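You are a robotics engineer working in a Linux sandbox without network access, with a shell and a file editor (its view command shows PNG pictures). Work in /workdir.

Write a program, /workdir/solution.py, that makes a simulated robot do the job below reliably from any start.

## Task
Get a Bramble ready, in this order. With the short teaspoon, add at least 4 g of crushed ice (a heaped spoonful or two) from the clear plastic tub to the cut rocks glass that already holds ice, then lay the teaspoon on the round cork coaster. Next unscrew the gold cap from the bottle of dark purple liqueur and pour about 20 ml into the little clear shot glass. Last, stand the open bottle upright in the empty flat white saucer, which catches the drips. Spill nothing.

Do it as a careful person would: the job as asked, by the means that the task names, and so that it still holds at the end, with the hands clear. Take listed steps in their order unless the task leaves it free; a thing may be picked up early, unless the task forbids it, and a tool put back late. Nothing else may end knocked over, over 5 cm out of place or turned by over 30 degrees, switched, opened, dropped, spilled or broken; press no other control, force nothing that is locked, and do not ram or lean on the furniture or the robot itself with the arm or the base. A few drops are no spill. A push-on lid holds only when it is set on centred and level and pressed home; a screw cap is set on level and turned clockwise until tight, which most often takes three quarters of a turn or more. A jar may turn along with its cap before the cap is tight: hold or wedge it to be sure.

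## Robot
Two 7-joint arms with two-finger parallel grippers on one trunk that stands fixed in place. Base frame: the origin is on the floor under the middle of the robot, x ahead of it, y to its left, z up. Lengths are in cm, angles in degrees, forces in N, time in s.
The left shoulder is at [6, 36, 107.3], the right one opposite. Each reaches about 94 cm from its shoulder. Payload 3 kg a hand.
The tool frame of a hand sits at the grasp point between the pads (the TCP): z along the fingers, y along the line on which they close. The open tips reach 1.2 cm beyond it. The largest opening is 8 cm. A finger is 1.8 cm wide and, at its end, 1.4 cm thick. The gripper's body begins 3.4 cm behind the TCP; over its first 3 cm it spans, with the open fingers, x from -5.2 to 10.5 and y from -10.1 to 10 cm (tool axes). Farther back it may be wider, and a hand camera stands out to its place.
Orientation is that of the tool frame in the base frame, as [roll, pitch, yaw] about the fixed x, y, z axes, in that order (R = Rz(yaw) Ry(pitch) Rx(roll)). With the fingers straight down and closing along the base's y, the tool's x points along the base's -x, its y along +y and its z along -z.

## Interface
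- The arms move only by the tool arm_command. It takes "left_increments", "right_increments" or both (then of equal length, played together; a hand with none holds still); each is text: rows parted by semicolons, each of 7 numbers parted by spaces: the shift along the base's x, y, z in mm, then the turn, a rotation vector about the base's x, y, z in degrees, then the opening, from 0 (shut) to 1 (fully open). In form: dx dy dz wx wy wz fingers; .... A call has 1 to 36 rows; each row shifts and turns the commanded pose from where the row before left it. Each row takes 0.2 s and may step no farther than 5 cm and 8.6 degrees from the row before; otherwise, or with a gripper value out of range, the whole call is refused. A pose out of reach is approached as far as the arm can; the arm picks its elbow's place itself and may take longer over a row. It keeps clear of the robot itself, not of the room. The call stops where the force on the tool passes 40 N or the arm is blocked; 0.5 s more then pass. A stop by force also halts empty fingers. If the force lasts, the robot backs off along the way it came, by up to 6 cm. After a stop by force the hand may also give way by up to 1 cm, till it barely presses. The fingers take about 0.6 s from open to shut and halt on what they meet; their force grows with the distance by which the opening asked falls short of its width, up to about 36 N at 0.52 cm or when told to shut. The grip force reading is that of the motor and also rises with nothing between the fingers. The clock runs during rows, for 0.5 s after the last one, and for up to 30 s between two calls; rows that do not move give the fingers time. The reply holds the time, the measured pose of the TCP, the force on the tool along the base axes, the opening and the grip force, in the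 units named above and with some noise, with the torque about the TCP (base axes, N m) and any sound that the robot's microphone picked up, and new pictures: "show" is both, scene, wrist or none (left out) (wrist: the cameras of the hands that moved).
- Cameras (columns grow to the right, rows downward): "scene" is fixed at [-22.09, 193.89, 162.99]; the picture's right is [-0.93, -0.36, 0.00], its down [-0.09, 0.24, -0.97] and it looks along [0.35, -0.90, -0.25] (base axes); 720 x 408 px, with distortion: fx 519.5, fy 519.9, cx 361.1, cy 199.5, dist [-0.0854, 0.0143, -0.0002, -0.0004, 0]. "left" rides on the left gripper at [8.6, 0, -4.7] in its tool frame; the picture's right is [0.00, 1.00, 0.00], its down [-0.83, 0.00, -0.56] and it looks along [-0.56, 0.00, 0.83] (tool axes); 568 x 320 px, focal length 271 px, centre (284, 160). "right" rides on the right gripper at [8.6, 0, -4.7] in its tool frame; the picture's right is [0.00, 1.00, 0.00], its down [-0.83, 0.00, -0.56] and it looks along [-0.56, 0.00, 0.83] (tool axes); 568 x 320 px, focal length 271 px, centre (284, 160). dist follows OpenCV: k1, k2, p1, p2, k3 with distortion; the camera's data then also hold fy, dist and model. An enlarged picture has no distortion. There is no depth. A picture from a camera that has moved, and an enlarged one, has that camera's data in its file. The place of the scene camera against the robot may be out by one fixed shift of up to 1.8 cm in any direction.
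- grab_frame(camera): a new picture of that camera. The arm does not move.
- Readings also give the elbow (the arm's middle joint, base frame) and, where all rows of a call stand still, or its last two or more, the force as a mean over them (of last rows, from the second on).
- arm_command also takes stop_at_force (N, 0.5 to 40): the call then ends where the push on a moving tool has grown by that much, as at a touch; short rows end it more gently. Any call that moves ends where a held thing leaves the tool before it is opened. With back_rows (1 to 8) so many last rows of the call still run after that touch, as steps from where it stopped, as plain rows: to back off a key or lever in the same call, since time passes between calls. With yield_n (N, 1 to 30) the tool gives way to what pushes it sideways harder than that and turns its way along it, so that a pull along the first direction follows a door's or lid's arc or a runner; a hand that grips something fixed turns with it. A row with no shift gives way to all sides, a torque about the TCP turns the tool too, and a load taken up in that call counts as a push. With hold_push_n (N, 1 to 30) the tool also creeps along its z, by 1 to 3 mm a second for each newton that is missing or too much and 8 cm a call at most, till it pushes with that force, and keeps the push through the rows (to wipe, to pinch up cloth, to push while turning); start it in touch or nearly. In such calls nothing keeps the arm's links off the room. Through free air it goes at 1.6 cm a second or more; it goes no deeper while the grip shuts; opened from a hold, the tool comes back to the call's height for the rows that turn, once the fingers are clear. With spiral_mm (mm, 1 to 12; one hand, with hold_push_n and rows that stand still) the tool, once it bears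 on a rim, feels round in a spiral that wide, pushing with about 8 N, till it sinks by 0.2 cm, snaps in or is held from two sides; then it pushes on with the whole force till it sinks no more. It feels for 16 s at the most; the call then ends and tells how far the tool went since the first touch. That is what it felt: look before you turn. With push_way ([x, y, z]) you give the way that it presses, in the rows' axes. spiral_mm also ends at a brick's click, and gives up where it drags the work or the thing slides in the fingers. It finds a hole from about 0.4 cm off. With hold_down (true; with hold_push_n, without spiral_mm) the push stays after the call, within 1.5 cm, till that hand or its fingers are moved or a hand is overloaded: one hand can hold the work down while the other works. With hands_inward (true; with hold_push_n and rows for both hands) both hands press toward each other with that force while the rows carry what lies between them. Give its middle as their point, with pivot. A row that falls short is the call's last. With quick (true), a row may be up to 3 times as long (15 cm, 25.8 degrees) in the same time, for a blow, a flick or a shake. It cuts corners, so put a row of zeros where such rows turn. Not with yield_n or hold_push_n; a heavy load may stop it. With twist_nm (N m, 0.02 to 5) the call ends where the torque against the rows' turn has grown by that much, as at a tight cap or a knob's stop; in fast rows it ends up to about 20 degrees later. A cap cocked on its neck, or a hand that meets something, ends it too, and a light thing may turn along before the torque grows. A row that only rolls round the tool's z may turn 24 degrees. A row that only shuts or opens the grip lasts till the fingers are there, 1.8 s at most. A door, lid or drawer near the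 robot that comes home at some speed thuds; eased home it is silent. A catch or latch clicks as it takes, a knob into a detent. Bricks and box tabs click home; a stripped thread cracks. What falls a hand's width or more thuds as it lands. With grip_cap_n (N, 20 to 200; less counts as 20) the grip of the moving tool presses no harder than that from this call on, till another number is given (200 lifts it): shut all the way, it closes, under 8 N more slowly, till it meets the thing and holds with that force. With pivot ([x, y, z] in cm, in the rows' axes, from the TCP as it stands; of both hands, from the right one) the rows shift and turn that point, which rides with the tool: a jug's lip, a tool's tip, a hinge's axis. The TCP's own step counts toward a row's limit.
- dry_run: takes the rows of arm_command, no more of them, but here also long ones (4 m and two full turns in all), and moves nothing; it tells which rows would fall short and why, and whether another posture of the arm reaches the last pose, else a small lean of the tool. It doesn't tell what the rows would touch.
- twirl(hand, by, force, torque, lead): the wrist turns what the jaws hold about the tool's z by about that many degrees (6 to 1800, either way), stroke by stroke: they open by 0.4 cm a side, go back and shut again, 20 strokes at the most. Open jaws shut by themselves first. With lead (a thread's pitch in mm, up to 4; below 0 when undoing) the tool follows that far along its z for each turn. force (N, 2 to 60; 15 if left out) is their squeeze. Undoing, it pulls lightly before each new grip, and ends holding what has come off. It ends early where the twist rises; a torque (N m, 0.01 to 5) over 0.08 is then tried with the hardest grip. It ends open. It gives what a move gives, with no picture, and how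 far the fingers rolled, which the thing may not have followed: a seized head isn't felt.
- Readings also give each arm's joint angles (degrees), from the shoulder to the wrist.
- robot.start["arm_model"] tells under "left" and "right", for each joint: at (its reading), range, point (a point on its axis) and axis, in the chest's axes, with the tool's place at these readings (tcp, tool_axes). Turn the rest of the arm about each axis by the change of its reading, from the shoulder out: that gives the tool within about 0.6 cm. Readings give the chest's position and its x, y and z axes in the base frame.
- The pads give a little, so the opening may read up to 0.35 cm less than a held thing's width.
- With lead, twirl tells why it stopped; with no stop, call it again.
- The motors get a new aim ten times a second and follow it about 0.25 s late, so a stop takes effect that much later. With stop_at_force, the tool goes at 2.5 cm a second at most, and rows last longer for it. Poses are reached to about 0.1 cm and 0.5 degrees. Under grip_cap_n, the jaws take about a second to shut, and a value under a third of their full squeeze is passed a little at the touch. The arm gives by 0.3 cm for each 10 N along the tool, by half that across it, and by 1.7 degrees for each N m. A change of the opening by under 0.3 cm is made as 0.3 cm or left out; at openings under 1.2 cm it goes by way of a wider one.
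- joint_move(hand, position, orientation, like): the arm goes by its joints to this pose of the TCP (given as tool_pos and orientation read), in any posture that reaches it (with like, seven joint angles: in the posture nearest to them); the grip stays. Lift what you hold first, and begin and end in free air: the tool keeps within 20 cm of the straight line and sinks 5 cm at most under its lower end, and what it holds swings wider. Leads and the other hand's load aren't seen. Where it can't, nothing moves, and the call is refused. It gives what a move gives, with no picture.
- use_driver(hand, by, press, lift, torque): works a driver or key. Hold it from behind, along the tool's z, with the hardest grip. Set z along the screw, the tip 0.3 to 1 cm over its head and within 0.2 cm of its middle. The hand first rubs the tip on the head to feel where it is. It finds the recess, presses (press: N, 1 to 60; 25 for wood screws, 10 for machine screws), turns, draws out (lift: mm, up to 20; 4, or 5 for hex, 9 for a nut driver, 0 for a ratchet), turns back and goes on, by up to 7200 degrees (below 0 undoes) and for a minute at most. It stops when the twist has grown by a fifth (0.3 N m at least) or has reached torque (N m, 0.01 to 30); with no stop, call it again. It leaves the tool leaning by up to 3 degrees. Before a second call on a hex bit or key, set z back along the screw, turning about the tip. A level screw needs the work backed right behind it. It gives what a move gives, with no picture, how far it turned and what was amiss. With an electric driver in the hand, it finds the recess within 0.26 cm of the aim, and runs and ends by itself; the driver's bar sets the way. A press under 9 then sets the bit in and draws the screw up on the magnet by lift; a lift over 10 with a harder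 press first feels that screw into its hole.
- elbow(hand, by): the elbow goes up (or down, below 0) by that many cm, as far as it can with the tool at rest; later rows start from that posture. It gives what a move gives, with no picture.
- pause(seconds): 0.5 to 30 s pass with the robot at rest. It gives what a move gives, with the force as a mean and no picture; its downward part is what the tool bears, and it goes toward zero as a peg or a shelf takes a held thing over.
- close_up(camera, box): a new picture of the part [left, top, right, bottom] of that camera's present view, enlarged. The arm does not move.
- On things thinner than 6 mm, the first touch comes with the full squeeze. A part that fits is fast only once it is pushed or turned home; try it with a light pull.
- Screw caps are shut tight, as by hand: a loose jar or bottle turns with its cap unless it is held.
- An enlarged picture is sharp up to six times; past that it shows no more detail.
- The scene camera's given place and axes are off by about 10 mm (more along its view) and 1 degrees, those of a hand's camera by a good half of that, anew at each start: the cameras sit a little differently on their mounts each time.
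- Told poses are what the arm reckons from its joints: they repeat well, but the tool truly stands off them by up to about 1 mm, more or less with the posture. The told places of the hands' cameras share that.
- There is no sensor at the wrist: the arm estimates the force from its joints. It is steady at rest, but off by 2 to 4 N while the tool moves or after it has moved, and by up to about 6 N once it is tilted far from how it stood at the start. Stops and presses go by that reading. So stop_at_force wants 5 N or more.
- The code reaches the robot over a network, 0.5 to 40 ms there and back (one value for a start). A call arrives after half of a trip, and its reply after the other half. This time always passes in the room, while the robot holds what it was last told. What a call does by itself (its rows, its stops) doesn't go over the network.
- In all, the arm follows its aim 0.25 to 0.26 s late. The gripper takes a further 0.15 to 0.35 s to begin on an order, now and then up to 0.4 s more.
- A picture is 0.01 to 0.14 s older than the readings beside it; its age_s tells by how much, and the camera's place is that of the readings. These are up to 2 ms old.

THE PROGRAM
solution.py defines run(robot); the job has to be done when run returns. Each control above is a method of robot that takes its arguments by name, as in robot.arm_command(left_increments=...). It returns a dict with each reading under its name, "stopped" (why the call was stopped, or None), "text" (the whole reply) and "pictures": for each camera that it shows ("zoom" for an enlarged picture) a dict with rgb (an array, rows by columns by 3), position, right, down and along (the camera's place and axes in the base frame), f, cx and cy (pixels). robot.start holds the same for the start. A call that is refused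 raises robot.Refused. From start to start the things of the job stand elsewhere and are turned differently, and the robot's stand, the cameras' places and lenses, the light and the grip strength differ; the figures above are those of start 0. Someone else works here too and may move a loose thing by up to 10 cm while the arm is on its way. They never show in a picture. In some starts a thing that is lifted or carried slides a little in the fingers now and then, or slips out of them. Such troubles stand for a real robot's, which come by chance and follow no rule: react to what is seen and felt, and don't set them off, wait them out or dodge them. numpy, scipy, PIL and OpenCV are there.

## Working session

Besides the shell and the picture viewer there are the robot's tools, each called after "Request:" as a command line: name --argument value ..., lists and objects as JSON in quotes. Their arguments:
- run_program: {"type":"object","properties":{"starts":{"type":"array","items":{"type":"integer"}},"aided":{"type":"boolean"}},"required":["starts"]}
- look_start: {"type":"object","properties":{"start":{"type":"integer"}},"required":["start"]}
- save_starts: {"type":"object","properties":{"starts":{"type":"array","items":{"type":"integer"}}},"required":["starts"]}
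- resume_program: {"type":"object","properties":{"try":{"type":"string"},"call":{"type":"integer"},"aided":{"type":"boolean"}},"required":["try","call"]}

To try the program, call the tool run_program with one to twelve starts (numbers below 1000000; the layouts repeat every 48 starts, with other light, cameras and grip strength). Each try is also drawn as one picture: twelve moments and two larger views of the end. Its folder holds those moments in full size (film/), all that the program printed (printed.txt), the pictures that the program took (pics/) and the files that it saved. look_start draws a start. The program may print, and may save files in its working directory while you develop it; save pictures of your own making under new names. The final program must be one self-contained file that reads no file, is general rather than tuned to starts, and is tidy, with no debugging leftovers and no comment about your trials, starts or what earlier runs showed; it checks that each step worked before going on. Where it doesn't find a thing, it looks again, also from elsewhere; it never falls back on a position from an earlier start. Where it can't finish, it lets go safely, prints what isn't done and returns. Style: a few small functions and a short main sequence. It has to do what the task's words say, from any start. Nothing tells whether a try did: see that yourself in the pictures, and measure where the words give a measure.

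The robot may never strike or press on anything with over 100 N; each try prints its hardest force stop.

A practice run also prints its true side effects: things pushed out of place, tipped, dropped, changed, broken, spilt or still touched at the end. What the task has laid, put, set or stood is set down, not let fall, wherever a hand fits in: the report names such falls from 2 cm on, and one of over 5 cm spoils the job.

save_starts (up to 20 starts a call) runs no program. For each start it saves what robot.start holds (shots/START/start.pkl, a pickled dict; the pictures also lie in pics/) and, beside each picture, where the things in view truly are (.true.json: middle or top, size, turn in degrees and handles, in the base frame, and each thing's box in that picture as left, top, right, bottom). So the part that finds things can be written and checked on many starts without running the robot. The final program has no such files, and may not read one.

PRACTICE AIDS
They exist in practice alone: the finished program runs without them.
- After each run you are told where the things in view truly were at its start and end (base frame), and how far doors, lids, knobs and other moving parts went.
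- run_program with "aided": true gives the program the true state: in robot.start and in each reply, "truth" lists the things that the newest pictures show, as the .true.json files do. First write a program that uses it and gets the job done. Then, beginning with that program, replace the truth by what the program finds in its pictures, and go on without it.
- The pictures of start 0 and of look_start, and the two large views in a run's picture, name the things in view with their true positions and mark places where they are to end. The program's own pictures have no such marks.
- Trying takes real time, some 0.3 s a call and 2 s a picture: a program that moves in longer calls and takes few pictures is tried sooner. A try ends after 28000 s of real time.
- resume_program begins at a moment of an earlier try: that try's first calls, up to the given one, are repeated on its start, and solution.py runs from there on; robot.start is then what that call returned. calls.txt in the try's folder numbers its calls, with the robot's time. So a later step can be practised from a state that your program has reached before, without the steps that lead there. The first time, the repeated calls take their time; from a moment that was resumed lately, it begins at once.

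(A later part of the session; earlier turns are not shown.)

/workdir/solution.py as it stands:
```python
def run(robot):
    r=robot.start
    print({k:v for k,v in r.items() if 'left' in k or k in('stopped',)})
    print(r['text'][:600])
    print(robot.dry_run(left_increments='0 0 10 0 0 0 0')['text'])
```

View /workdir/v/a.png

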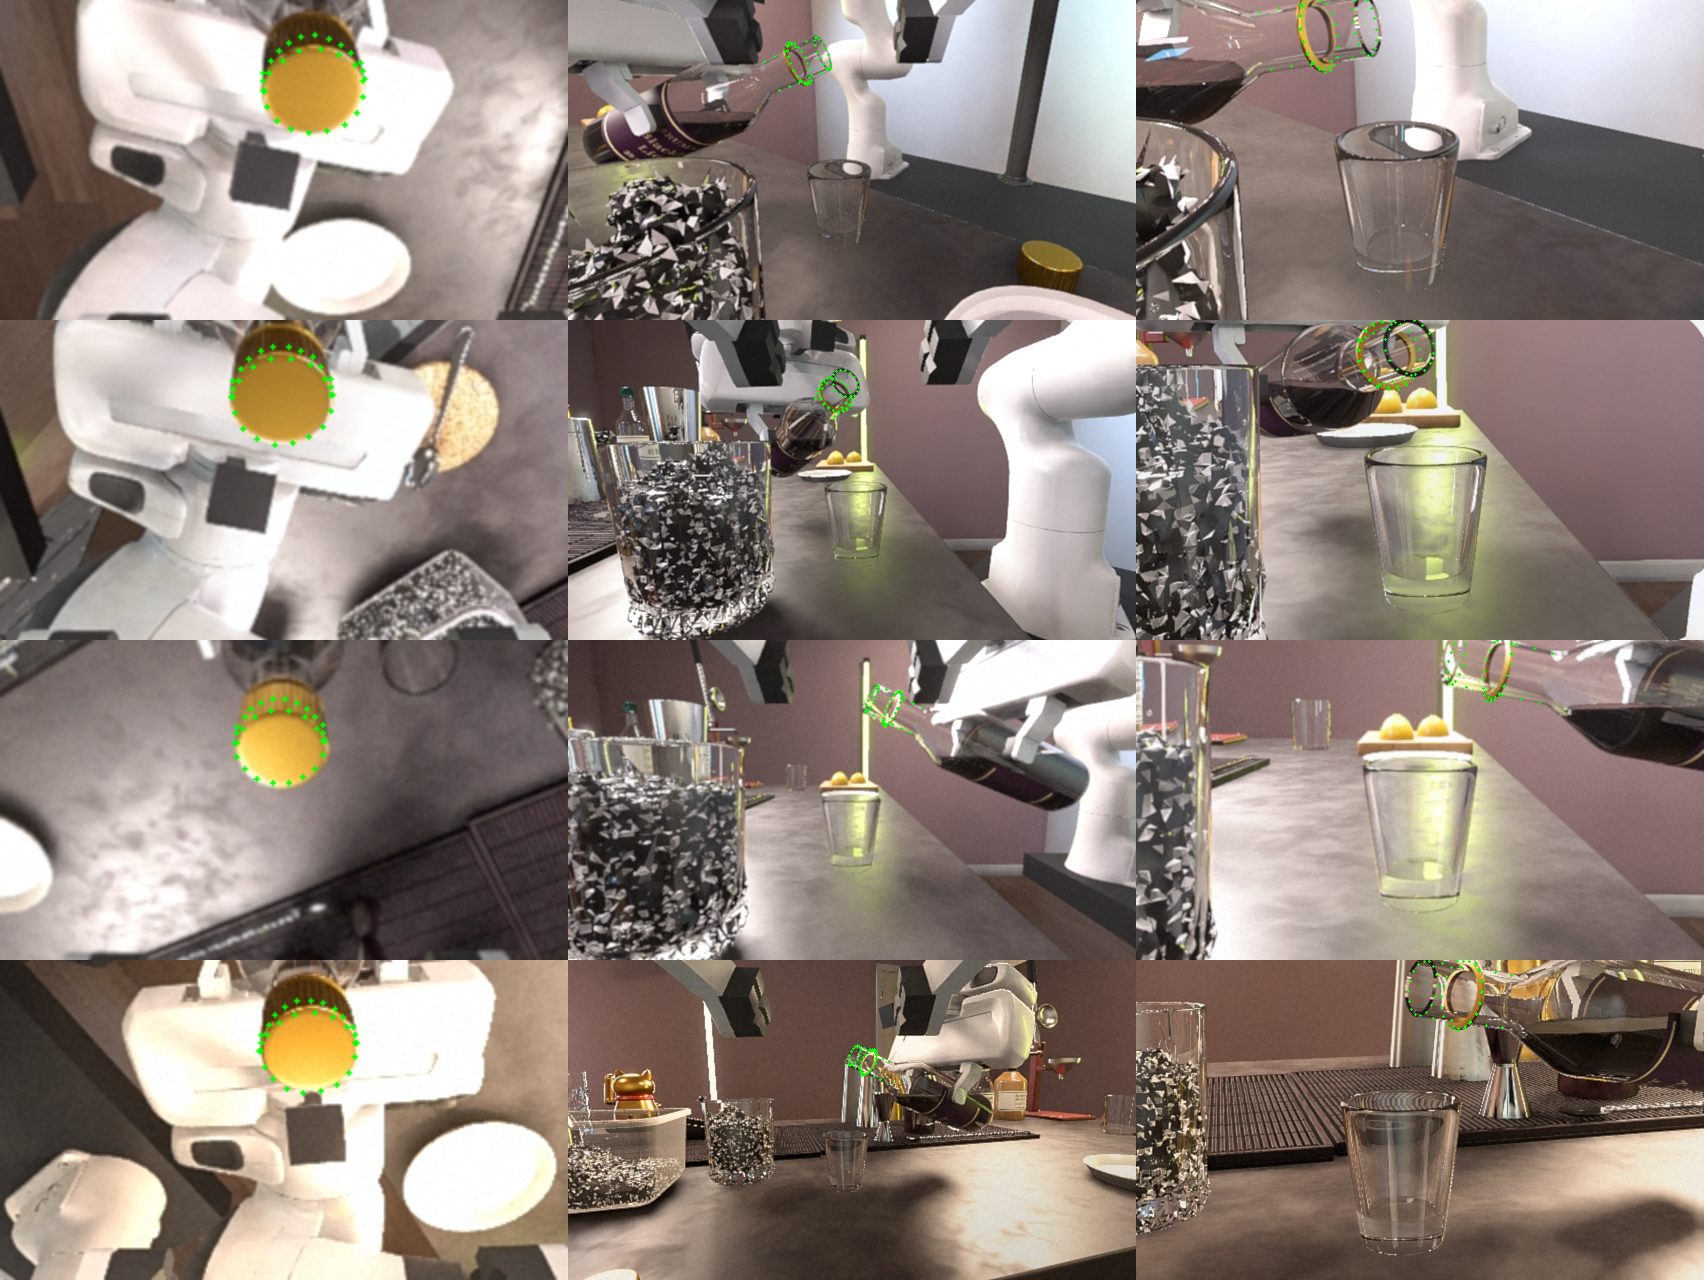

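```bash
cd /workdir && ls && ls dev && cat build_aided.sh && cat dev/p1_motion.py
```

```text
build_aided.sh
dev
last.sh
lay.py
lay2.py
mockall.sh
mont.py
pics
runs
shots
solution.py
start0
t1.py
t10.py
t11.py
t12.py
t13.py
t14.py
t15.py
t16.py
t17.py
t18.py
t19.py
t2.py
t20.py
t21.py
t22.py
t23.py
t24.py
t25.py
t26.py
t27.py
t28.py
t29.py
t3.py
t30.py
t31.py
t32.py
t33.py
t34.py
t35.py
t4.py
t5.py
t6.py
t7.py
t8.py
t9.py
v
base0.py
base1.py
data.py
devrun.py
e1.py
e2.py
e3.py
e4.py
e5.py
e6.py
e7.py
e8.py
e9.py
io_.py
kin.py
mock.py
p1_motion.py
p2_camera.py
p2b_vision.py
p3_job.py
stub.py
stub_vision.py
trace.py
cat dev/p1_motion.py dev/p2_camera.py dev/trace.py dev/stub.py dev/stub_vision.py dev/p3_job.py dev/devrun.py > solution.py
"""Get a Bramble ready: spoon ice into the rocks glass, then pour a shot of liqueur.

Lengths are in cm and angles in degrees, in the base frame. A pose is (position, axes),
a path is a list of poses, and a thing's place on the counter is (x, y, yaw).
"""
from contextlib import suppress
from itertools import product

import cv2
import numpy as np
from scipy.optimize import least_squares
from scipy.spatial.distance import cdist
from scipy.spatial.transform import Rotation

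COUNTER = 90.0
TRAVEL_HEIGHT = 33.0
LEAST_BEND = 20.0
UP = np.array([0.0, 0.0, 1.0])

# Half length, half width, corner radius and height of each thing.
SHAPES = {
    "tub": (8.9, 6.3, 2.3, 8.6),
    "rocks glass": (4.1, 4.1, 4.1, 9.6),
    "teaspoon": (7.0, 1.45, 1.45, 1.4),
    "coaster": (5.0, 5.0, 5.0, 0.6),
    "bottle": (3.0, 3.0, 3.0, 22.6),
    "shot glass": (2.5, 2.5, 2.5, 6.0),
    "saucer": (6.8, 6.8, 6.8, 1.8),
    "cap": (1.55, 1.55, 1.55, 2.0),
}

# The hand camera's place and its right, down and along axes, in the tool frame.
CAMERA_PLACE = np.array([8.6, 0.0, -4.7])
CAMERA_AXES = np.array([[0.0, 1.0, 0.0], [-0.827, 0.0, -0.562], [-0.562, 0.0, 0.827]])

# Balls (x, y, z, radius) in the tool frame that cover the gripper's body, camera and wrist.
HAND_BALLS = np.array(
    [(x, y, -4.5, 1.0) for x in (-0.9, 0.9) for y in np.linspace(-9.2, 9.2, 9)]
    + [(0, y, -7.6, 3.2 - abs(y) / 12) for y in np.linspace(-7.8, 7.8, 7)]
    + [(-3.6, 0, -5.6, 2.0), (8.4, 0, -5.6, 2.1), (5, 0, -7.5, 1.2), (5, 5, -13, 2.8)]
    + [(0, 0, z, 5.2) for z in (-13, -17, -21, -25)])
NO_BALLS = np.zeros((0, 4))

# Balls that cover what is carried, about the middle of its foot.
LOAD_BALLS = {
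    "teaspoon": np.array([(5.6, 0, 1.2, 1.3), (3.7, 0, 1.2, 1.3)] + [(x, 0, 1.1 + x / 8, 0.5) for x in range(-7, 3)]),
    "bottle": np.array([(0, 0, z, 3.0) for z in (3, 5.5, 8, 10.5, 12.5)] + [(0, 0, z, 1.45) for z in (17, 19, 21)]
                       + [(2.2 * np.cos(a), 2.2 * np.sin(a), 0.8, 0.9) for a in np.arange(8) * np.pi / 4]),
    "cap": np.array([(0, 0, 1.0, 1.6)]),
}

# Elbow-up postures from which the inverse kinematics sets out, one for each way of the wrist.
POSTURES = np.array([(0, 10, 0, 100, j5, 70, j7) for j5 in (-100, 0, 100) for j7 in (-150, -45, 60)], float)


class Setback(Exception):
    """A step did not go as it should."""


# ---------------------------------------------------------------- geometry

def spin(axis, angle):
    return Rotation.from_rotvec(np.multiply.outer(angle, np.asarray(axis, float)), degrees=True).as_matrix()


def toward(heading):
    return np.array([np.cos(np.radians(heading)), np.sin(np.radians(heading)), 0.0])


def bearing(vector):
    return np.degrees(np.arctan2(vector[1], vector[0]))


def swing(a, b):
    """The smaller angle between two headings."""
    return abs((a - b + 180) % 360 - 180)


def over(place, height=0.0):
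    return np.array([place[0], place[1], COUNTER + height])


def apart(a, b):
    return np.hypot(a[0] - b[0], a[1] - b[1])


def raised(pose, by):
    return pose[0] + by * UP, pose[1]


def placed(balls, position, axes):
    """Balls given in a frame's own axes, for one or many poses of that frame."""
    centres = position[..., None, :] + balls[:, :3] @ np.swapaxes(axes, -1, -2)
    return np.concatenate([centres, np.broadcast_to(balls[:, 3:], (*centres.shape[:-1], 1))], -1)


def tool_axes(heading, lean):
    """The camera's side faces the heading; the fingers swing that way from straight down by lean."""
    return spin(UP, heading) @ spin((0, 1, 0), -lean) @ np.diag([1.0, -1.0, -1.0])


def view_pose(point, distance, heading, down):
    """The camera looks along the heading and down at the point, which shows clear of the fingers."""
    axes = tool_axes(heading + 180, down - 63)
    sight = np.cos(np.radians(down)) * toward(heading) - np.sin(np.radians(down)) * UP
    return point - distance * sight - axes @ CAMERA_PLACE, axes


def gaps(balls, blocks):
    """The distance from each ball to the nearest block. The tub counts by its sloping wall only."""
    least = np.full(balls.shape[:-1], 99.0)
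    for name, (x, y, yaw), (length, width, corner, height) in blocks:
        local = np.abs((balls[..., :2] - (x, y)) @ spin(UP, yaw)[:2, :2]) - (length - corner, width - corner)
        side = np.linalg.norm(np.maximum(local, 0), axis=-1) + np.minimum(local.max(-1), 0) - corner
        top = balls[..., 2] - COUNTER - height
        if name == "tub":
            side = np.maximum(side, -side - 0.8 + 0.1 * np.minimum(top, 0))
        gap = np.hypot(np.maximum(side, 0), np.maximum(top, 0)) + np.minimum(np.maximum(side, top), 0)
        least = np.minimum(least, gap - balls[..., 3])
    return least


# ---------------------------------------------------------------- the arms

class Linkage:
    """Kinematics of one arm, for many postures at once."""

    def __init__(self, start, name):
        model, chest = start["arm_model"][name], np.array(start["chest axes"])
        self.zero = np.array(model["at"])
        self.low, self.high = np.array(model["range"]).T
        self.low[3] = LEAST_BEND
        self.points = np.array(model["point"]) @ chest + start["chest position"]
        self.axes = np.array(model["axis"]) @ chest
        self.tcp = np.array(model["tcp"]) @ chest + start["chest position"]
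        self.tool = Rotation.from_matrix((np.array(model["tool_axes"]) @ chest).T).as_matrix()

    def forward(self, q):
        """The tool's position and axes, the joints' points, and the Jacobian (30 cm weigh as a radian)."""
        turn, shift, points, axes = np.tile(np.eye(3), (len(q), 1, 1)), np.zeros((len(q), 3)), [], []
        for j in range(7):
            points.append(turn @ self.points[j] + shift)
            axes.append(turn @ self.axes[j])
            turn = turn @ spin(self.axes[j], q[:, j] - self.zero[j])
            shift = points[j] - turn @ self.points[j]
        tcp, points, axes = turn @ self.tcp + shift, np.stack(points, 1), np.stack(axes, 1)
        jacobian = np.concatenate([np.cross(axes, tcp[:, None] - points) / 30, axes], 2).transpose(0, 2, 1)
        return tcp, turn @ self.tool, points, jacobian

    def solve(self, q, position, axes, rounds, power):
        """The postures near q that reach the poses, and whether they do.

        The elbow gives way to keep the joints from their limits: only near them if the power is high.
        """
        for left in range(rounds, -1, -1):
            tcp, tool, _, jacobian = self.forward(q)
            twist = Rotation.from_matrix(axes @ tool.transpose(0, 2, 1)).as_rotvec()
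            error = np.concatenate([(position - tcp) / 30, twist], 1)[..., None]
            if left == 0:
                return q, np.linalg.norm(error[..., 0], axis=1) < 0.01
            drift = -0.3 * (left > 2) * ((2 * q - self.low - self.high) / (self.high - self.low))[..., None] ** power
            back = jacobian.transpose(0, 2, 1)
            step = (drift + back @ np.linalg.solve(jacobian @ back + 0.002 * np.eye(6), error - jacobian @ drift))[..., 0]
            step /= np.maximum(1, np.abs(step).max(1, keepdims=True) / 0.4)
            q = np.clip(q + np.degrees(step), self.low, self.high)


class Arm:
    """One arm with its gripper and camera."""

    def __init__(self, bar, name):
        self.bar, self.name = bar, name
        self.linkage = Linkage(bar.robot.start, name)
        self.shoulder = self.linkage.points[0]
        self.opening = 1.0
        self.held, self.hold = None, None
        self.camera_error = np.zeros(6)

    def read(self, what):
        return np.array(self.bar.reading[f"{self.name}_{what}"], float)

    @property
    def other(self):
        return next(arm for arm in self.bar.arms if arm is not self)

    @property
    def pose(self):
        return self.read("tool_pos"), Rotation.from_euler("xyz", self.read("orientation"), degrees=True).as_matrix()

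    @property
    def load_pose(self):
        position, axes = self.pose
        return position + axes @ self.hold[0], axes @ self.hold[1]

    def note_load(self, name, position, axes):
        """Record that the hand holds this thing, which has this pose now."""
        tcp, tool = self.pose
        self.held, self.hold = name, (tool.T @ (position - tcp), tool.T @ axes)
        self.bar.places.pop(name, None)

    def carrying(self, position, axes, point=(0, 0, 0)):
        """The tool's pose that gives the load these axes and brings a point of it to the position."""
        tool = axes @ self.hold[1].T
        return position - axes @ point - tool @ self.hold[0], tool

    def aloft(self, pose):
        """A pose at travelling height over this one, drawn in if it is far from the shoulder."""
        position, axes = pose
        wrist = position - 20 * axes[:, 2]
        inward = max(0.0, apart(wrist, self.shoulder) - 64) * toward(bearing(self.shoulder - wrist))
        return over(position + inward, max(TRAVEL_HEIGHT, position[2] - COUNTER)), axes

    def riding(self):
        """Balls in the tool frame that cover the hand, the fingers and the load, in that order."""
        half = self.read("width") / 2
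        fingers = [(0, side * (half + r - 0.3), z, r) for side in (-1, 1) for z, r in ((0.2, 1.0), (-2.0, 1.4))]
        return np.concatenate([HAND_BALLS, fingers, placed(LOAD_BALLS[self.held], *self.hold) if self.held else NO_BALLS])

    def balls(self, q=None):
        """Balls that cover the forearm and all that rides on it, in these postures or the present one."""
        tcp, tool, points, jacobian = self.linkage.forward(self.read("joint angles")[None] if q is None else q)
        wrist, elbow = points[:, 5], points[:, 3]
        centres = np.stack([wrist + 8 * jacobian[:, 3:, 5]] + [wrist + t * (elbow - wrist) for t in np.linspace(0, 1, 5)], 1)
        forearm = np.dstack([centres, np.broadcast_to((5, 6, 7.5, 7.5, 7, 7), centres.shape[:2])])
        return np.concatenate([forearm, placed(self.riding(), tcp, tool)], 1)

    def strain(self, q, blocks, others):
        """How near postures come to a collision, a joint's limit or a singularity; inf if too near."""
        balls = self.balls(q)
        body = balls[:, :6 + len(HAND_BALLS)]
        room = np.minimum(gaps(balls, blocks).min(1), (body[..., 2] - body[..., 3]).min(1) - COUNTER)
        elbowroom = (cdist(balls[..., :3].reshape(-1, 3), others[:, :3]) - others[:, 3]).min(1).reshape(len(q), -1)
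        play = np.minimum(q - self.linkage.low, self.linkage.high - q).min(1)
        jacobian = self.linkage.forward(q)[3]
        agility = np.sqrt(np.abs(np.linalg.eigvalsh(jacobian @ jacobian.transpose(0, 2, 1))[:, 0]))
        ease = np.stack([room / 2.5, (elbowroom - balls[..., 3]).min(1) / 8, play / 30, agility / 0.3])
        return np.where(ease.min(0) > 0.12, (np.log(np.clip(ease, 0.1, 1)) ** 2).sum(0) + (q[:, 2] / 80) ** 4, np.inf)

    def rehearse(self, positions, axes, cost, jump, blocks, others):
        """Follow paths in thought: the cheapest one's index and its postures, or None if all fail."""
        here = self.read("joint angles")
        seeds = np.vstack([here, POSTURES]) if jump else here[None]
        index, q = np.repeat(np.arange(len(cost)), len(seeds)), np.tile(seeds, (len(cost), 1))
        cost = cost[index]
        if jump:
            q, reached = self.linkage.solve(q, positions[index, 0], axes[index, 0], 22, power=3)
            cost = cost + np.where(reached, np.abs(q - here).sum(1) / 1500 + (q[:, 2] / 150) ** 2, np.inf)
            for share in np.linspace(1, 0.125, 8):
                cost = cost + (0.5 if share == 1 else 0.05) * self.strain(here + share * (q - here), blocks, others)
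        trail = q[:, None]
        for k in range(1, positions.shape[1]):
            shift = positions[:, k] - positions[:, k - 1]
            twist = Rotation.from_matrix(axes[:, k] @ axes[:, k - 1].transpose(0, 2, 1)).as_rotvec()
            steps = int(max(np.linalg.norm(shift, axis=1).max() / 4, np.linalg.norm(twist, axis=1).max() / 0.3)) + 1
            for share in np.arange(1, steps + 1) / steps:
                clear = np.isfinite(cost)
                index, q, cost, trail = index[clear], q[clear], cost[clear], trail[clear]
                if not len(q):
                    return None
                turned = Rotation.from_rotvec(share * twist[index]).as_matrix() @ axes[index, k - 1]
                q, reached = self.linkage.solve(q, positions[index, k - 1] + share * shift[index], turned, 5, power=7)
                cost = cost + np.where(reached, self.strain(q, blocks, others), np.inf) * 2 / steps / positions.shape[1]
            trail = np.concatenate([trail, q[:, None]], 1)
        best = np.argmin(cost)
        return (index[best], trail[best]) if np.isfinite(cost[best]) else None

    def plan(self, paths, dislike=0.0, skip=(), jump=True, others=None):
        """Choose an easy, clear path of little dislike: its index and the postures along it, or None.

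        With jump the arm goes by its joints to a pose above the path, else in a straight line.
        """
        if not paths:
            return None
        blocks, others = self.bar.blocks(skip), self.other.balls()[0] if others is None else others
        paths = [[self.aloft(path[0]) if jump else self.pose] + path for path in paths]
        positions, axes = (np.array([[pose[part] for pose in path] for path in paths]) for part in (0, 1))
        room = gaps(placed(self.riding(), positions[:, 1:], axes[:, 1:]), blocks).min((1, 2))
        dislike = np.where(room > 0.3, dislike + np.maximum(0, 1 - room / 2.5) ** 2, np.inf)
        order, batch = np.argsort(dislike)[:np.isfinite(dislike).sum()], 50 if jump else 400
        for first in range(0, len(order), batch):
            some = order[first:first + batch]
            found = self.rehearse(positions[some], axes[some], dislike[some], jump, blocks, others)
            if found:
                return some[found[0]], found[1]
        return None

    def act(self, control, **arguments):
        """Use one of the robot's controls; returns why it stopped early, if it did."""
        self.bar.reading = getattr(self.bar.robot, control)(**arguments)
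        return self.bar.reading["stopped"]

    def increments(self, rows):
        text = "; ".join(" ".join(f"{value:.3f}" for value in (*row, self.opening)) for row in rows)
        return {f"{self.name}_increments": text}

    def legs(self, path):
        """The shift (mm) and turn that lead from the present pose to each pose of the path in turn."""
        return [np.r_[10 * (to[0] - at[0]), Rotation.from_matrix(to[1] @ at[1].T).as_rotvec(degrees=True)]
                for at, to in zip([self.pose] + path, path)]

    def can_follow(self, path):
        count = 36 // len(path)
        reply = self.bar.robot.dry_run(**self.increments(np.repeat(self.legs(path), count, axis=0) / count))
        return "row " not in str(reply.get(f"{self.name} hand would fall short"))

    def play(self, rows, **stops):
        for first in range(0, len(rows), 36):
            if self.act("arm_command", **self.increments(rows[first:first + 36]), **stops):
                return self.bar.reading["stopped"]
        return None

    def follow(self, path, pace=4.0, **stops):
        """Go through the poses in straight lines, by pace cm a row at the most."""
        rows, (position, axes) = [], path[-1]
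        for leg in self.legs(path):
            count = int(max(np.linalg.norm(leg[:3]) / 10 / pace, np.linalg.norm(leg[3:]) / min(8, 2 + 2 * pace))) + 1
            rows += [leg / count] * count
        stopped = self.play(rows, **stops)
        if stopped or np.linalg.norm(self.pose[0] - position) > 0.8 or np.trace(axes @ self.pose[1].T) < 2.997:
            raise Setback(f"the {self.name} arm did not get there: {stopped or 'it fell short'}")

    def grip(self, opening):
        self.opening = opening
        self.play([np.zeros(6)])

    def rise(self):
        if self.pose[0][2] < COUNTER + TRAVEL_HEIGHT - 3:
            paths = [[raised(self.pose, lift), self.aloft(self.pose)] for lift in (12, 6, 1)]
            plan = next(self.straight_way(paths), None)
            self.follow(paths[plan[0]] if plan else next(filter(self.can_follow, paths), paths[-1]))

    def reach(self, paths, dislike=0.0, skip=(), others=None):
        """Swing over to the first pose of the easiest clear path, and return that path's index."""
        self.rise()
        dislike = np.zeros(len(paths)) + dislike
        while plan := self.plan(paths, dislike, skip, True, others):
            index, trail = plan
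            position, axes = self.aloft(paths[index][0])
            with suppress(self.bar.robot.Refused):
                self.act("joint_move", hand=self.name, position=position.tolist(), like=trail[0].tolist(),
                         orientation=Rotation.from_matrix(axes).as_euler("xyz", degrees=True).tolist())
                if self.can_follow(paths[index]):
                    self.follow(paths[index][:1])
                    return index
            dislike[index] = np.inf
        raise Setback(f"the {self.name} arm has no clear way")

    def straight_way(self, paths, dislike=0.0, skip=()):
        """The clear paths that the arm can follow from where it is, as plans, the easiest first."""
        dislike = np.zeros(len(paths)) + dislike
        while plan := self.plan(paths, dislike, skip, jump=False):
            if self.can_follow(paths[plan[0]]):
                yield plan
            dislike[plan[0]] = np.inf

    def glide(self, paths, dislike=0.0, skip=()):
        """Carry a load gently through the first two poses of the easiest clear path; return its index."""
        for index, _ in self.straight_way(paths, dislike, skip):
            self.follow(paths[index][:2], pace=1.7)
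            return index
        raise Setback(f"the {self.name} arm has no clear way")

    def park(self):
        """Wait high up on the arm's own side."""
        side = np.sign(self.shoulder[1])
        headings = side * np.array([35, 55, 15])
        self.reach([[(over(self.shoulder + 42 * toward(h), 42), tool_axes(h + 180, 0))] for h in headings], [0, 0.3, 0.6])


class Bar:
    """The robot, and what it knows of the counter."""

    def __init__(self, robot):
        self.robot, self.reading = robot, robot.start
        self.arms = [Arm(self, "left"), Arm(self, "right")]
        self.places = {}
        self.edge, self.clutter = None, []
        self.ice_sites, self.ice_added, self.uncapped, self.poured = [], 0.0, False, 0.0

    def blocks(self, skip=()):
        return self.clutter + [(name, place, SHAPES[name]) for name, place in self.places.items() if name not in skip]

    def arm_for(self, name, point):
        """The arm that holds the thing, else the one nearer to the point."""
        return min(self.arms, key=lambda arm: (arm.held != name, apart(arm.shoulder, point)))

    def spot(self, along, depth):
        """The point so far to the right along the counter's front edge, and so far in from it."""
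        return over(self.edge) + along * toward(self.edge[2] - 90) + depth * toward(self.edge[2])

    def along_and_depth(self, point):
        return [(over(point) - over(self.edge)) @ toward(self.edge[2] + turn) for turn in (-90, 0)]

    def fence(self, left, right):
        """Keep out of the bar tools at the back of the counter and whatever stands beyond these ends."""
        walls = [(0, 31 + 200, 1.0), (0, 34 + 200, 10.0), (0, 37 + 200, 19.0), (0, 52 + 200, 60.0),
                 (left - 200, 200, 7.0), (right + 200, 200, 2.5), (right + 203, 200, 7.0), (right + 200, 22 + 200, 16.0)]
        self.clutter = [("clutter", (*self.spot(along, depth)[:2], self.edge[2]), (200, 200, 0, height))
                        for along, depth, height in walls]

    def free_spots(self, near, radius, margin):
        """Points on the open counter near a point, with this much room all round."""
        along, _ = self.along_and_depth(near)
        spots = np.array([self.spot(along + a, d) for a, d in product(np.arange(-radius, radius, 3), np.arange(margin + 1, 30, 3))])
        room = gaps(np.column_stack([spots, np.zeros(len(spots))]), [(n.upper(), p, s) for n, p, s in self.blocks()])
        return list(spots[room > margin])
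```

```bash
cd /workdir && cat dev/p2_camera.py dev/p2b_vision.py
```

```text
# ---------------------------------------------------------------- pictures

class Picture:
    """A picture from a hand's camera, and the way from points in the room to its pixels."""

    def __init__(self, arm, data):
        self.arm, (self.tcp, self.tool) = arm, arm.pose
        self.rgb, self.focal, self.middle = data["rgb"], data["f"], np.array([data["cx"], data["cy"]])
        self.told = np.array(data["position"]), np.array([data["right"], data["down"], data["along"]])

    def camera(self, error=None):
        """The camera's place and axes, corrected for how it truly sits on its mount."""
        error = self.arm.camera_error if error is None else error
        return self.told[0] + self.tool @ error[:3], self.told[1] @ spin(self.tool @ error[3:], 1.0).T

    def pixels(self, points, error=None):
        position, axes = self.camera(error)
        seen = (points - position) @ axes.T
        return self.middle + self.focal * seen[..., :2] / np.maximum(seen[..., 2:], 0.1)

    def sample(self, points, image=None):
        """The colours at a grid of points; NaN outside the picture."""
        image = self.rgb.astype(np.float32) if image is None else image
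        return cv2.remap(image, self.pixels(points).astype(np.float32), None, cv2.INTER_LINEAR, borderValue=(np.nan,) * 3)


def snapshot(arm):
    return Picture(arm, arm.bar.robot.grab_frame(camera=arm.name)["pictures"][arm.name])


def close_up(arm, point, radius):
    """An enlarged picture of a ball about the point, or None if the point is out of view."""
    lens = arm.bar.robot.start["pictures"][arm.name]
    position, axes = arm.pose
    seen = CAMERA_AXES @ (axes.T @ (point - position) - CAMERA_PLACE)
    size, scale = np.array(lens["rgb"].shape[1::-1]), lens["f"] / max(seen[2], 0.1)
    middle, reach = (lens["cx"], lens["cy"]) + scale * seen[:2], scale * radius
    if (middle < 0).any() or (middle > size).any():
        return None
    box = [*np.maximum(middle - reach, 0), *np.minimum(middle + reach, size - 1)]
    return Picture(arm, arm.bar.robot.close_up(camera=arm.name, box=[int(side) for side in box])["pictures"]["zoom"])


def grid(centre, first, second, half_sizes, step):
    """Points on a plane, in rows along the first direction and columns along the second."""
    a, b = (np.arange(-round(half / step), round(half / step) + 1) * step for half in half_sizes)
    return centre + a[:, None, None] * first + b[None, :, None] * second


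def clear_sight(arm, pose, point, name, others=None):
    """Whether neither a thing nor the other arm hides the point from the camera at this pose of the tool."""
    line = np.column_stack([np.linspace(point, pose[0] + pose[1] @ CAMERA_PLACE, 20), np.linspace(2, 0.5, 20)])
    others = arm.other.balls()[0, :6 + len(HAND_BALLS)] if others is None else others
    tall = [block for block in arm.bar.blocks([name]) if block[2][3] > 2]
    return gaps(line, tall).min() > 0 and (cdist(line[:, :3], others[:, :3]) - others[:, 3] - line[:, 3:]).min() > 0


def look_at(arm, point, name, distances=(28, 38, 52), downs=(70, 50, 35), avoid=None):
    """Bring the camera to where it has a free view of the point, and not along the heading to avoid."""
    views = [view for view in product(distances, range(0, 360, 30), downs) if clear_sight(arm, view_pose(point, *view), point, name)]
    dislike = [distance / 25 - down / 70 + (avoid is not None and swing(heading, avoid) < 50) for distance, heading, down in views]
    return views[arm.reach([[view_pose(point, *view)] for view in views], dislike)][1]


# ---------------------------------------------------------------- outlines

def ring(radius, height, count=24, half_angle=180):
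    return np.array([radius * toward(angle) + height * UP for angle in np.linspace(-half_angle, half_angle, count + 1)])


def bowl(length, width, count, half_angle=160):
    """An egg shape about the middle of the teaspoon's bowl."""
    return [(4.75 + length * x, width * y * (1 - 0.08 * x), 1.1) for x, y, _ in ring(1, 0, count, half_angle)]


def line(start, end, count):
    return np.linspace(start, end, count + 1)


def sides(start, end, count):
    """A straight line and its mirror image on the other side of the x axis."""
    return [line(start, end, count) * (1, side, 1) for side in (-1, 1)]


def tub_rim(length, width):
    return sides((-7, width, 8.6), (7, width, 8.6), 7) + [line((x, -4.4, 8.6), (x, 4.4, 8.6), 5) for x in (-length, length)]


def outline(edges, blank=(), inside=(), outside=()):
    """A thing's looks as strokes: lines that lie on edges, on none, on its own kind of surface, and beside that.

    The rows are each stroke's x, y and z, its direction, and its weights for edge and for surface.
    """
    return np.float32([(*(a + b) / 2, *(b - a) / 4, *weights)
                       for lines, weights in ((edges, (1, 0)), (blank, (-1, 0)), (inside, (0, 1)), (outside, (0, -1)))
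                       for points in map(np.array, lines) for a, b in zip(points, points[1:])]).T


# The corner of an open finger's dark pad in the tool frame, and the edges (y, z) that lie about it.
FINGERTIP = np.array([0.9, 4.96, 0.97])
FINGER_EDGES = [((0, -0.1), (0.06, -1.45))] * 2 + [((0.5, -0.2), (0.56, -1.45)), ((-0.75, 0), (0.4, 0)), ((-0.75, -1.55), (-0.1, -1.55))]

# The x axis of a round thing points to the camera.
ROUND = ("rocks glass", "coaster", "bottle", "neck", "cap", "shot glass", "saucer")
OUTLINES = {
    "finger": outline([line((0, *a), (0, *b), 5) for a, b in FINGER_EDGES],
                      inside=[line((0, 0.25, -0.2), (0, 0.3, -1.3), 5)], outside=[line((0, -0.25, -0.2), (0, -0.2, -1.3), 5)]),
    "counter": outline([line((x, -75, z), (x, 30, z), 29) for x, z in ((0, 0), (31.3, 0.5))]),
    "lemon board": outline([line((-8, 0, 1), (8, 0, 1), 12), *(line((x, -2, 1.5), (x, -12, 1.5), 5) for x in (-9.2, 9.2))],
                           inside=[line((-7, y, 2), (7, y, 2), 5) for y in (-1, -8)], outside=[line((-7, 3, 0), (7, 3, 0), 8)]),
    "tub": outline(tub_rim(8.9, 6.3) + tub_rim(8.2, 5.6), inside=sides((-5, 2, 3), (5, 2, 3), 6), outside=[ring(15, 3, 12)]),
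    "rocks glass": outline([ring(4.0, 9.6, 28)], inside=[ring(2.2, 2, 10), ring(2.5, 5, 12)], outside=[ring(5.5, 0, 8, 100)]),
    "teaspoon": outline([bowl(2.25, 1.42, 18), *sides((-6.8, 0.33, 0.2), (2, 0.3, 1.3), 7)],
                        blank=sides((-14, 0.33, 0.2), (-8, 0.33, 0.2), 5) + sides((8, 0.33, 0.2), (13, 0.33, 0.2), 3),
                        inside=[*sides((3, 0.4, 1), (6.6, 0.6, 1), 5), line((-6.8, 0, 0.2), (2.5, 0, 1.3), 10)],
                        outside=[*sides((-9, 1.2, 0), (1, 1.9, 1), 6), bowl(3.9, 3, 12, 125)] * 2),
    "empty bowl": outline([bowl(2.25, 1.4, 30), *sides((-0.5, 0.24, 1.1), (2, 0.2, 1.4), 4)], outside=[bowl(1.65, 0.92, 16)]),
    "coaster": outline([ring(5.0, 0.6, 28)], inside=[ring(3.8, 0.6, 10)], outside=[ring(6.5, 0.6, 10)]),
    "bottle": outline([*sides((0.9, 2.86, 1), (0.9, 2.86, 12.5), 9), *sides((-0.5, 2.76, 14.2), (-0.26, 1.48, 16.8), 5),
                       ring(2.95, 0.4, 6, 70), ring(1.5, 20.4, 8, 70), ring(1.45, 22.6, 10)],
                      inside=[ring(1.5, 20.4, 4, 70), ring(1.5, 22, 4, 70)]),
    "neck": outline([ring(1.15, 22.3, 16), ring(1.55, 20.4, 20), *sides((0, 1.15, 17.5), (0, 1.15, 22), 5)], inside=[ring(1.45, 20.35, 12, 110)]),
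    "cap": outline([ring(1.5, 2, 16), *sides((0, 1.55, 0.2), (0, 1.55, 1.8), 3)], inside=[ring(1.4, 1, 8, 70)]),
    "shot glass": outline([ring(2.35, 6.0), *sides((0, 1.95, 1.3), (0, 2.45, 5.8), 3)]),
    "saucer": outline([ring(6.7, 1.7, 28)], inside=[ring(5.5, 1.5, 10)], outside=[ring(8.2, 1.5, 10)]),
}


def tensor(image, blur):
    """The structure tensor: its two parts that tell an edge's direction, and its strength."""
    dy, dx = np.gradient(cv2.GaussianBlur(np.log(image + np.float32(25)), (0, 0), max(0.6, blur / 2)), axis=(0, 1))
    return cv2.GaussianBlur(np.dstack([(dx * dx - dy * dy).sum(2), 2 * (dx * dy).sum(2), (dx * dx + dy * dy).sum(2)]), (0, 0), blur)


def sparkle(rgb, _):
    """How much each pixel's surroundings glitter like crushed ice, from 0 to 1."""
    a, b, strength = cv2.split(cv2.GaussianBlur(tensor(rgb, 1.0), (0, 0), 2.5))
    return np.clip((strength - 1.3 * np.hypot(a, b)) / (strength + 0.012) * 1.6, 0, 1)


def steeliness(rgb, blur):
    strength = cv2.GaussianBlur(tensor(rgb, 0.8)[..., 2], (0, 0), blur)
    return strength / (strength + 0.008) * (1 - yellowness(rgb, blur))


def yellowness(rgb, _):
    red, green, blue = cv2.split(np.log(cv2.GaussianBlur(rgb, (0, 0), 1) + np.float32(25)))
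    yellow = np.minimum(red, green + 0.2) - blue
    return np.clip((yellow - np.median(yellow)) / 0.25, 0, 1)


def whiteness(rgb, _):
    darkest = cv2.GaussianBlur(rgb, (0, 0), 1).min(2).astype(np.float32)
    return np.clip(darkest / 100 - 1.1, 0, 1)


def lightness(rgb, _):
    return np.clip(np.log(cv2.GaussianBlur(rgb, (0, 0), 1).mean(2, dtype=np.float32) + 25) - 4.3, 0, 1)


SURFACES = {"finger": lightness, "teaspoon": steeliness, "saucer": whiteness,
            **dict.fromkeys(("lemon board", "coaster", "bottle", "neck", "cap"), yellowness)}


def features(picture, name, blur):
    """Per pixel: the doubled angle of the edge there, about 1 long where it is clear, and the thing's surface."""
    edges = tensor(picture.rgb, blur)
    return np.dstack([edges[..., :2] / (edges[..., 2:] + np.float32(0.003 / blur)), SURFACES.get(name, sparkle)(picture.rgb, blur)])


def agreement(picture, layers, strokes, positions, axes):
    """For each pose of the strokes: the sum of how well they fit the picture, and the weight of those in view."""
    eye, camera = picture.camera()
    lens = np.array([[picture.focal, 0, picture.middle[0]], [0, picture.focal, picture.middle[1]], [0, 0, 1]]) @ camera
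    turned = np.float32(lens @ axes).reshape(-1, 3)
    x, y, depth = (turned @ strokes[:3] + np.float32((positions - eye) @ lens.T).reshape(-1, 1)).reshape(len(axes), 3, -1).swapaxes(0, 1)
    dx, dy, dz = (turned @ strokes[3:6]).reshape(len(axes), 3, -1).swapaxes(0, 1)
    x, y = x / np.maximum(depth, 0.1), y / np.maximum(depth, 0.1)
    dx, dy = dx - x * dz, dy - y * dz
    a, b, surface = cv2.split(cv2.remap(layers, x, y, cv2.INTER_LINEAR))
    shown = (x > 0) & (y > 0) & (x < layers.shape[1]) & (y < layers.shape[0])
    return ((a * (dy * dy - dx * dx) - 2 * b * dx * dy) / (dx * dx + dy * dy + 1e-9) @ strokes[6] + surface @ strokes[7],
            shown @ np.maximum(strokes[6:], 0).sum(0))


def match(pictures, name, pose_at, spans, steps):
    """The parameters within the spans at which a thing's outline fits the pictures best, and how well (0 to 1).

    The first step is in cm. Each round searches a finer grid about the best of the round before.
    """
    best, spans, steps, strokes = np.zeros((1, len(spans))), np.array(spans, float), np.array(steps, float), OUTLINES[name]
    for keep in (30, 2, 1):
        offsets = np.stack(np.meshgrid(*[np.arange(-n, n + 1) for n in np.round(spans / steps)]), -1).reshape(-1, 1, len(steps))
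        tried = (best + offsets * steps).reshape(-1, len(steps))
        total = np.zeros((2, len(tried)))
        for picture in pictures:
            positions, axes = pose_at(tried)
            to_eye = picture.camera()[0] - positions
            if name in ROUND:
                axes = axes @ spin(UP, bearing((to_eye[:, None] @ axes)[:, 0].T))
            blur = 0.5 * steps[0] * picture.focal / np.linalg.norm(to_eye, axis=1).mean()
            layers = features(picture, name, max(0.8, blur))
            for first in range(0, len(tried), 2000):
                total[:, first:first + 2000] += agreement(picture, layers, strokes, positions[first:first + 2000], axes[first:first + 2000])
        score = total[0] / np.maximum(total[1], 0.8 * np.maximum(strokes[6:], 0).sum() * min(len(pictures), 3))
        best, spans, steps = tried[np.argsort(-score)[:keep]], 0.67 * steps * (spans > 0), steps / 3
    return best[0], score.max()


def locate(pictures, name, around, spans, turn=180, step=0.6, height=0.0):
    """The place of a thing within the spans along and across the yaw of a place, and how well it fits."""
    def pose_at(params):
        return over(around, height) + params[:, :2] @ spin(UP, around[2]).T[:2], spin(UP, around[2] + params[:, 2])

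    lever = np.abs(OUTLINES[name][:2, OUTLINES[name][6] > 0]).max()
    turn = 0 if name in ROUND else min(turn, 90) if name == "tub" else turn
    best, score = match(pictures, name, pose_at, (*spans, turn), (step, step, 75 * step / lever))
    return (*pose_at(best[None])[0][0, :2], around[2] + best[2]), score


def shifted(pictures, name, position, axes, spans, step):
    """Where an outline truly is that is expected at this pose, within the spans along its axes, and how well it fits."""
    shift, score = match(pictures, name, lambda params: (position + params @ axes.T, np.tile(axes, (len(params), 1, 1))), spans, [step] * 3)
    return position + axes @ shift, score


def refit(holder, picture, name, slide, spans):
    """Allow for a load that has slid along one of its axes and pivoted between the pads; returns whether it was seen."""
    def pose_at(params):
        tool = holder.pose[1] @ spin((0, 1, 0), params[:, 1])
        return holder.pose[0] + tool @ holder.hold[0] + params[:, :1] * (tool @ holder.hold[1][:, slide]), tool @ holder.hold[1]

    best, score = match([picture], name, pose_at, spans, (0.15, spans[1] / 8))
    if score > 0.3:
        holder.note_load(holder.held, *(part[0] for part in pose_at(best[None])))
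    return score > 0.3


def calibrate(bar, pictures, landmarks):
    """Work out how the cameras sit on their mounts, so that all pictures agree on the fingertips and the landmarks."""
    sightings = []
    for picture, side in product(pictures, (-1, 1)):
        tip = picture.tcp + picture.tool @ (FINGERTIP * (1, side, 1))
        found, _ = shifted([picture], "finger", tip, picture.tool * (1, side, 1), (0, 1.8, 1.8), 0.1)
        sightings.append((picture, -1, tip, picture.pixels(found)))
    for (index, (name, place, height)), picture in product(enumerate(landmarks), pictures):
        found, score = locate([picture], name, place, (2.5, 2.5), turn=0, step=0.5, height=height)
        level = height + OUTLINES[name][2, 0]
        if score > 0.5:
            sightings.append((picture, index, over(place, level), picture.pixels(over(found, level))))

    def misses(values):
        errors, shifts = dict(zip(bar.arms, values[:12].reshape(2, 6))), np.pad(values[12:].reshape(-1, 2), ((0, 1), (0, 1)))
        return np.concatenate([picture.pixels(point + shifts[index], errors[picture.arm]) - pixel
                               for picture, index, point, pixel in sightings] + [values[:12]])

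    fitted = least_squares(misses, np.zeros(12 + 2 * len(landmarks)), loss="soft_l1", f_scale=0.6).x
    for arm, error in zip(bar.arms, fitted[:12].reshape(2, 6)):
        arm.camera_error = error
```

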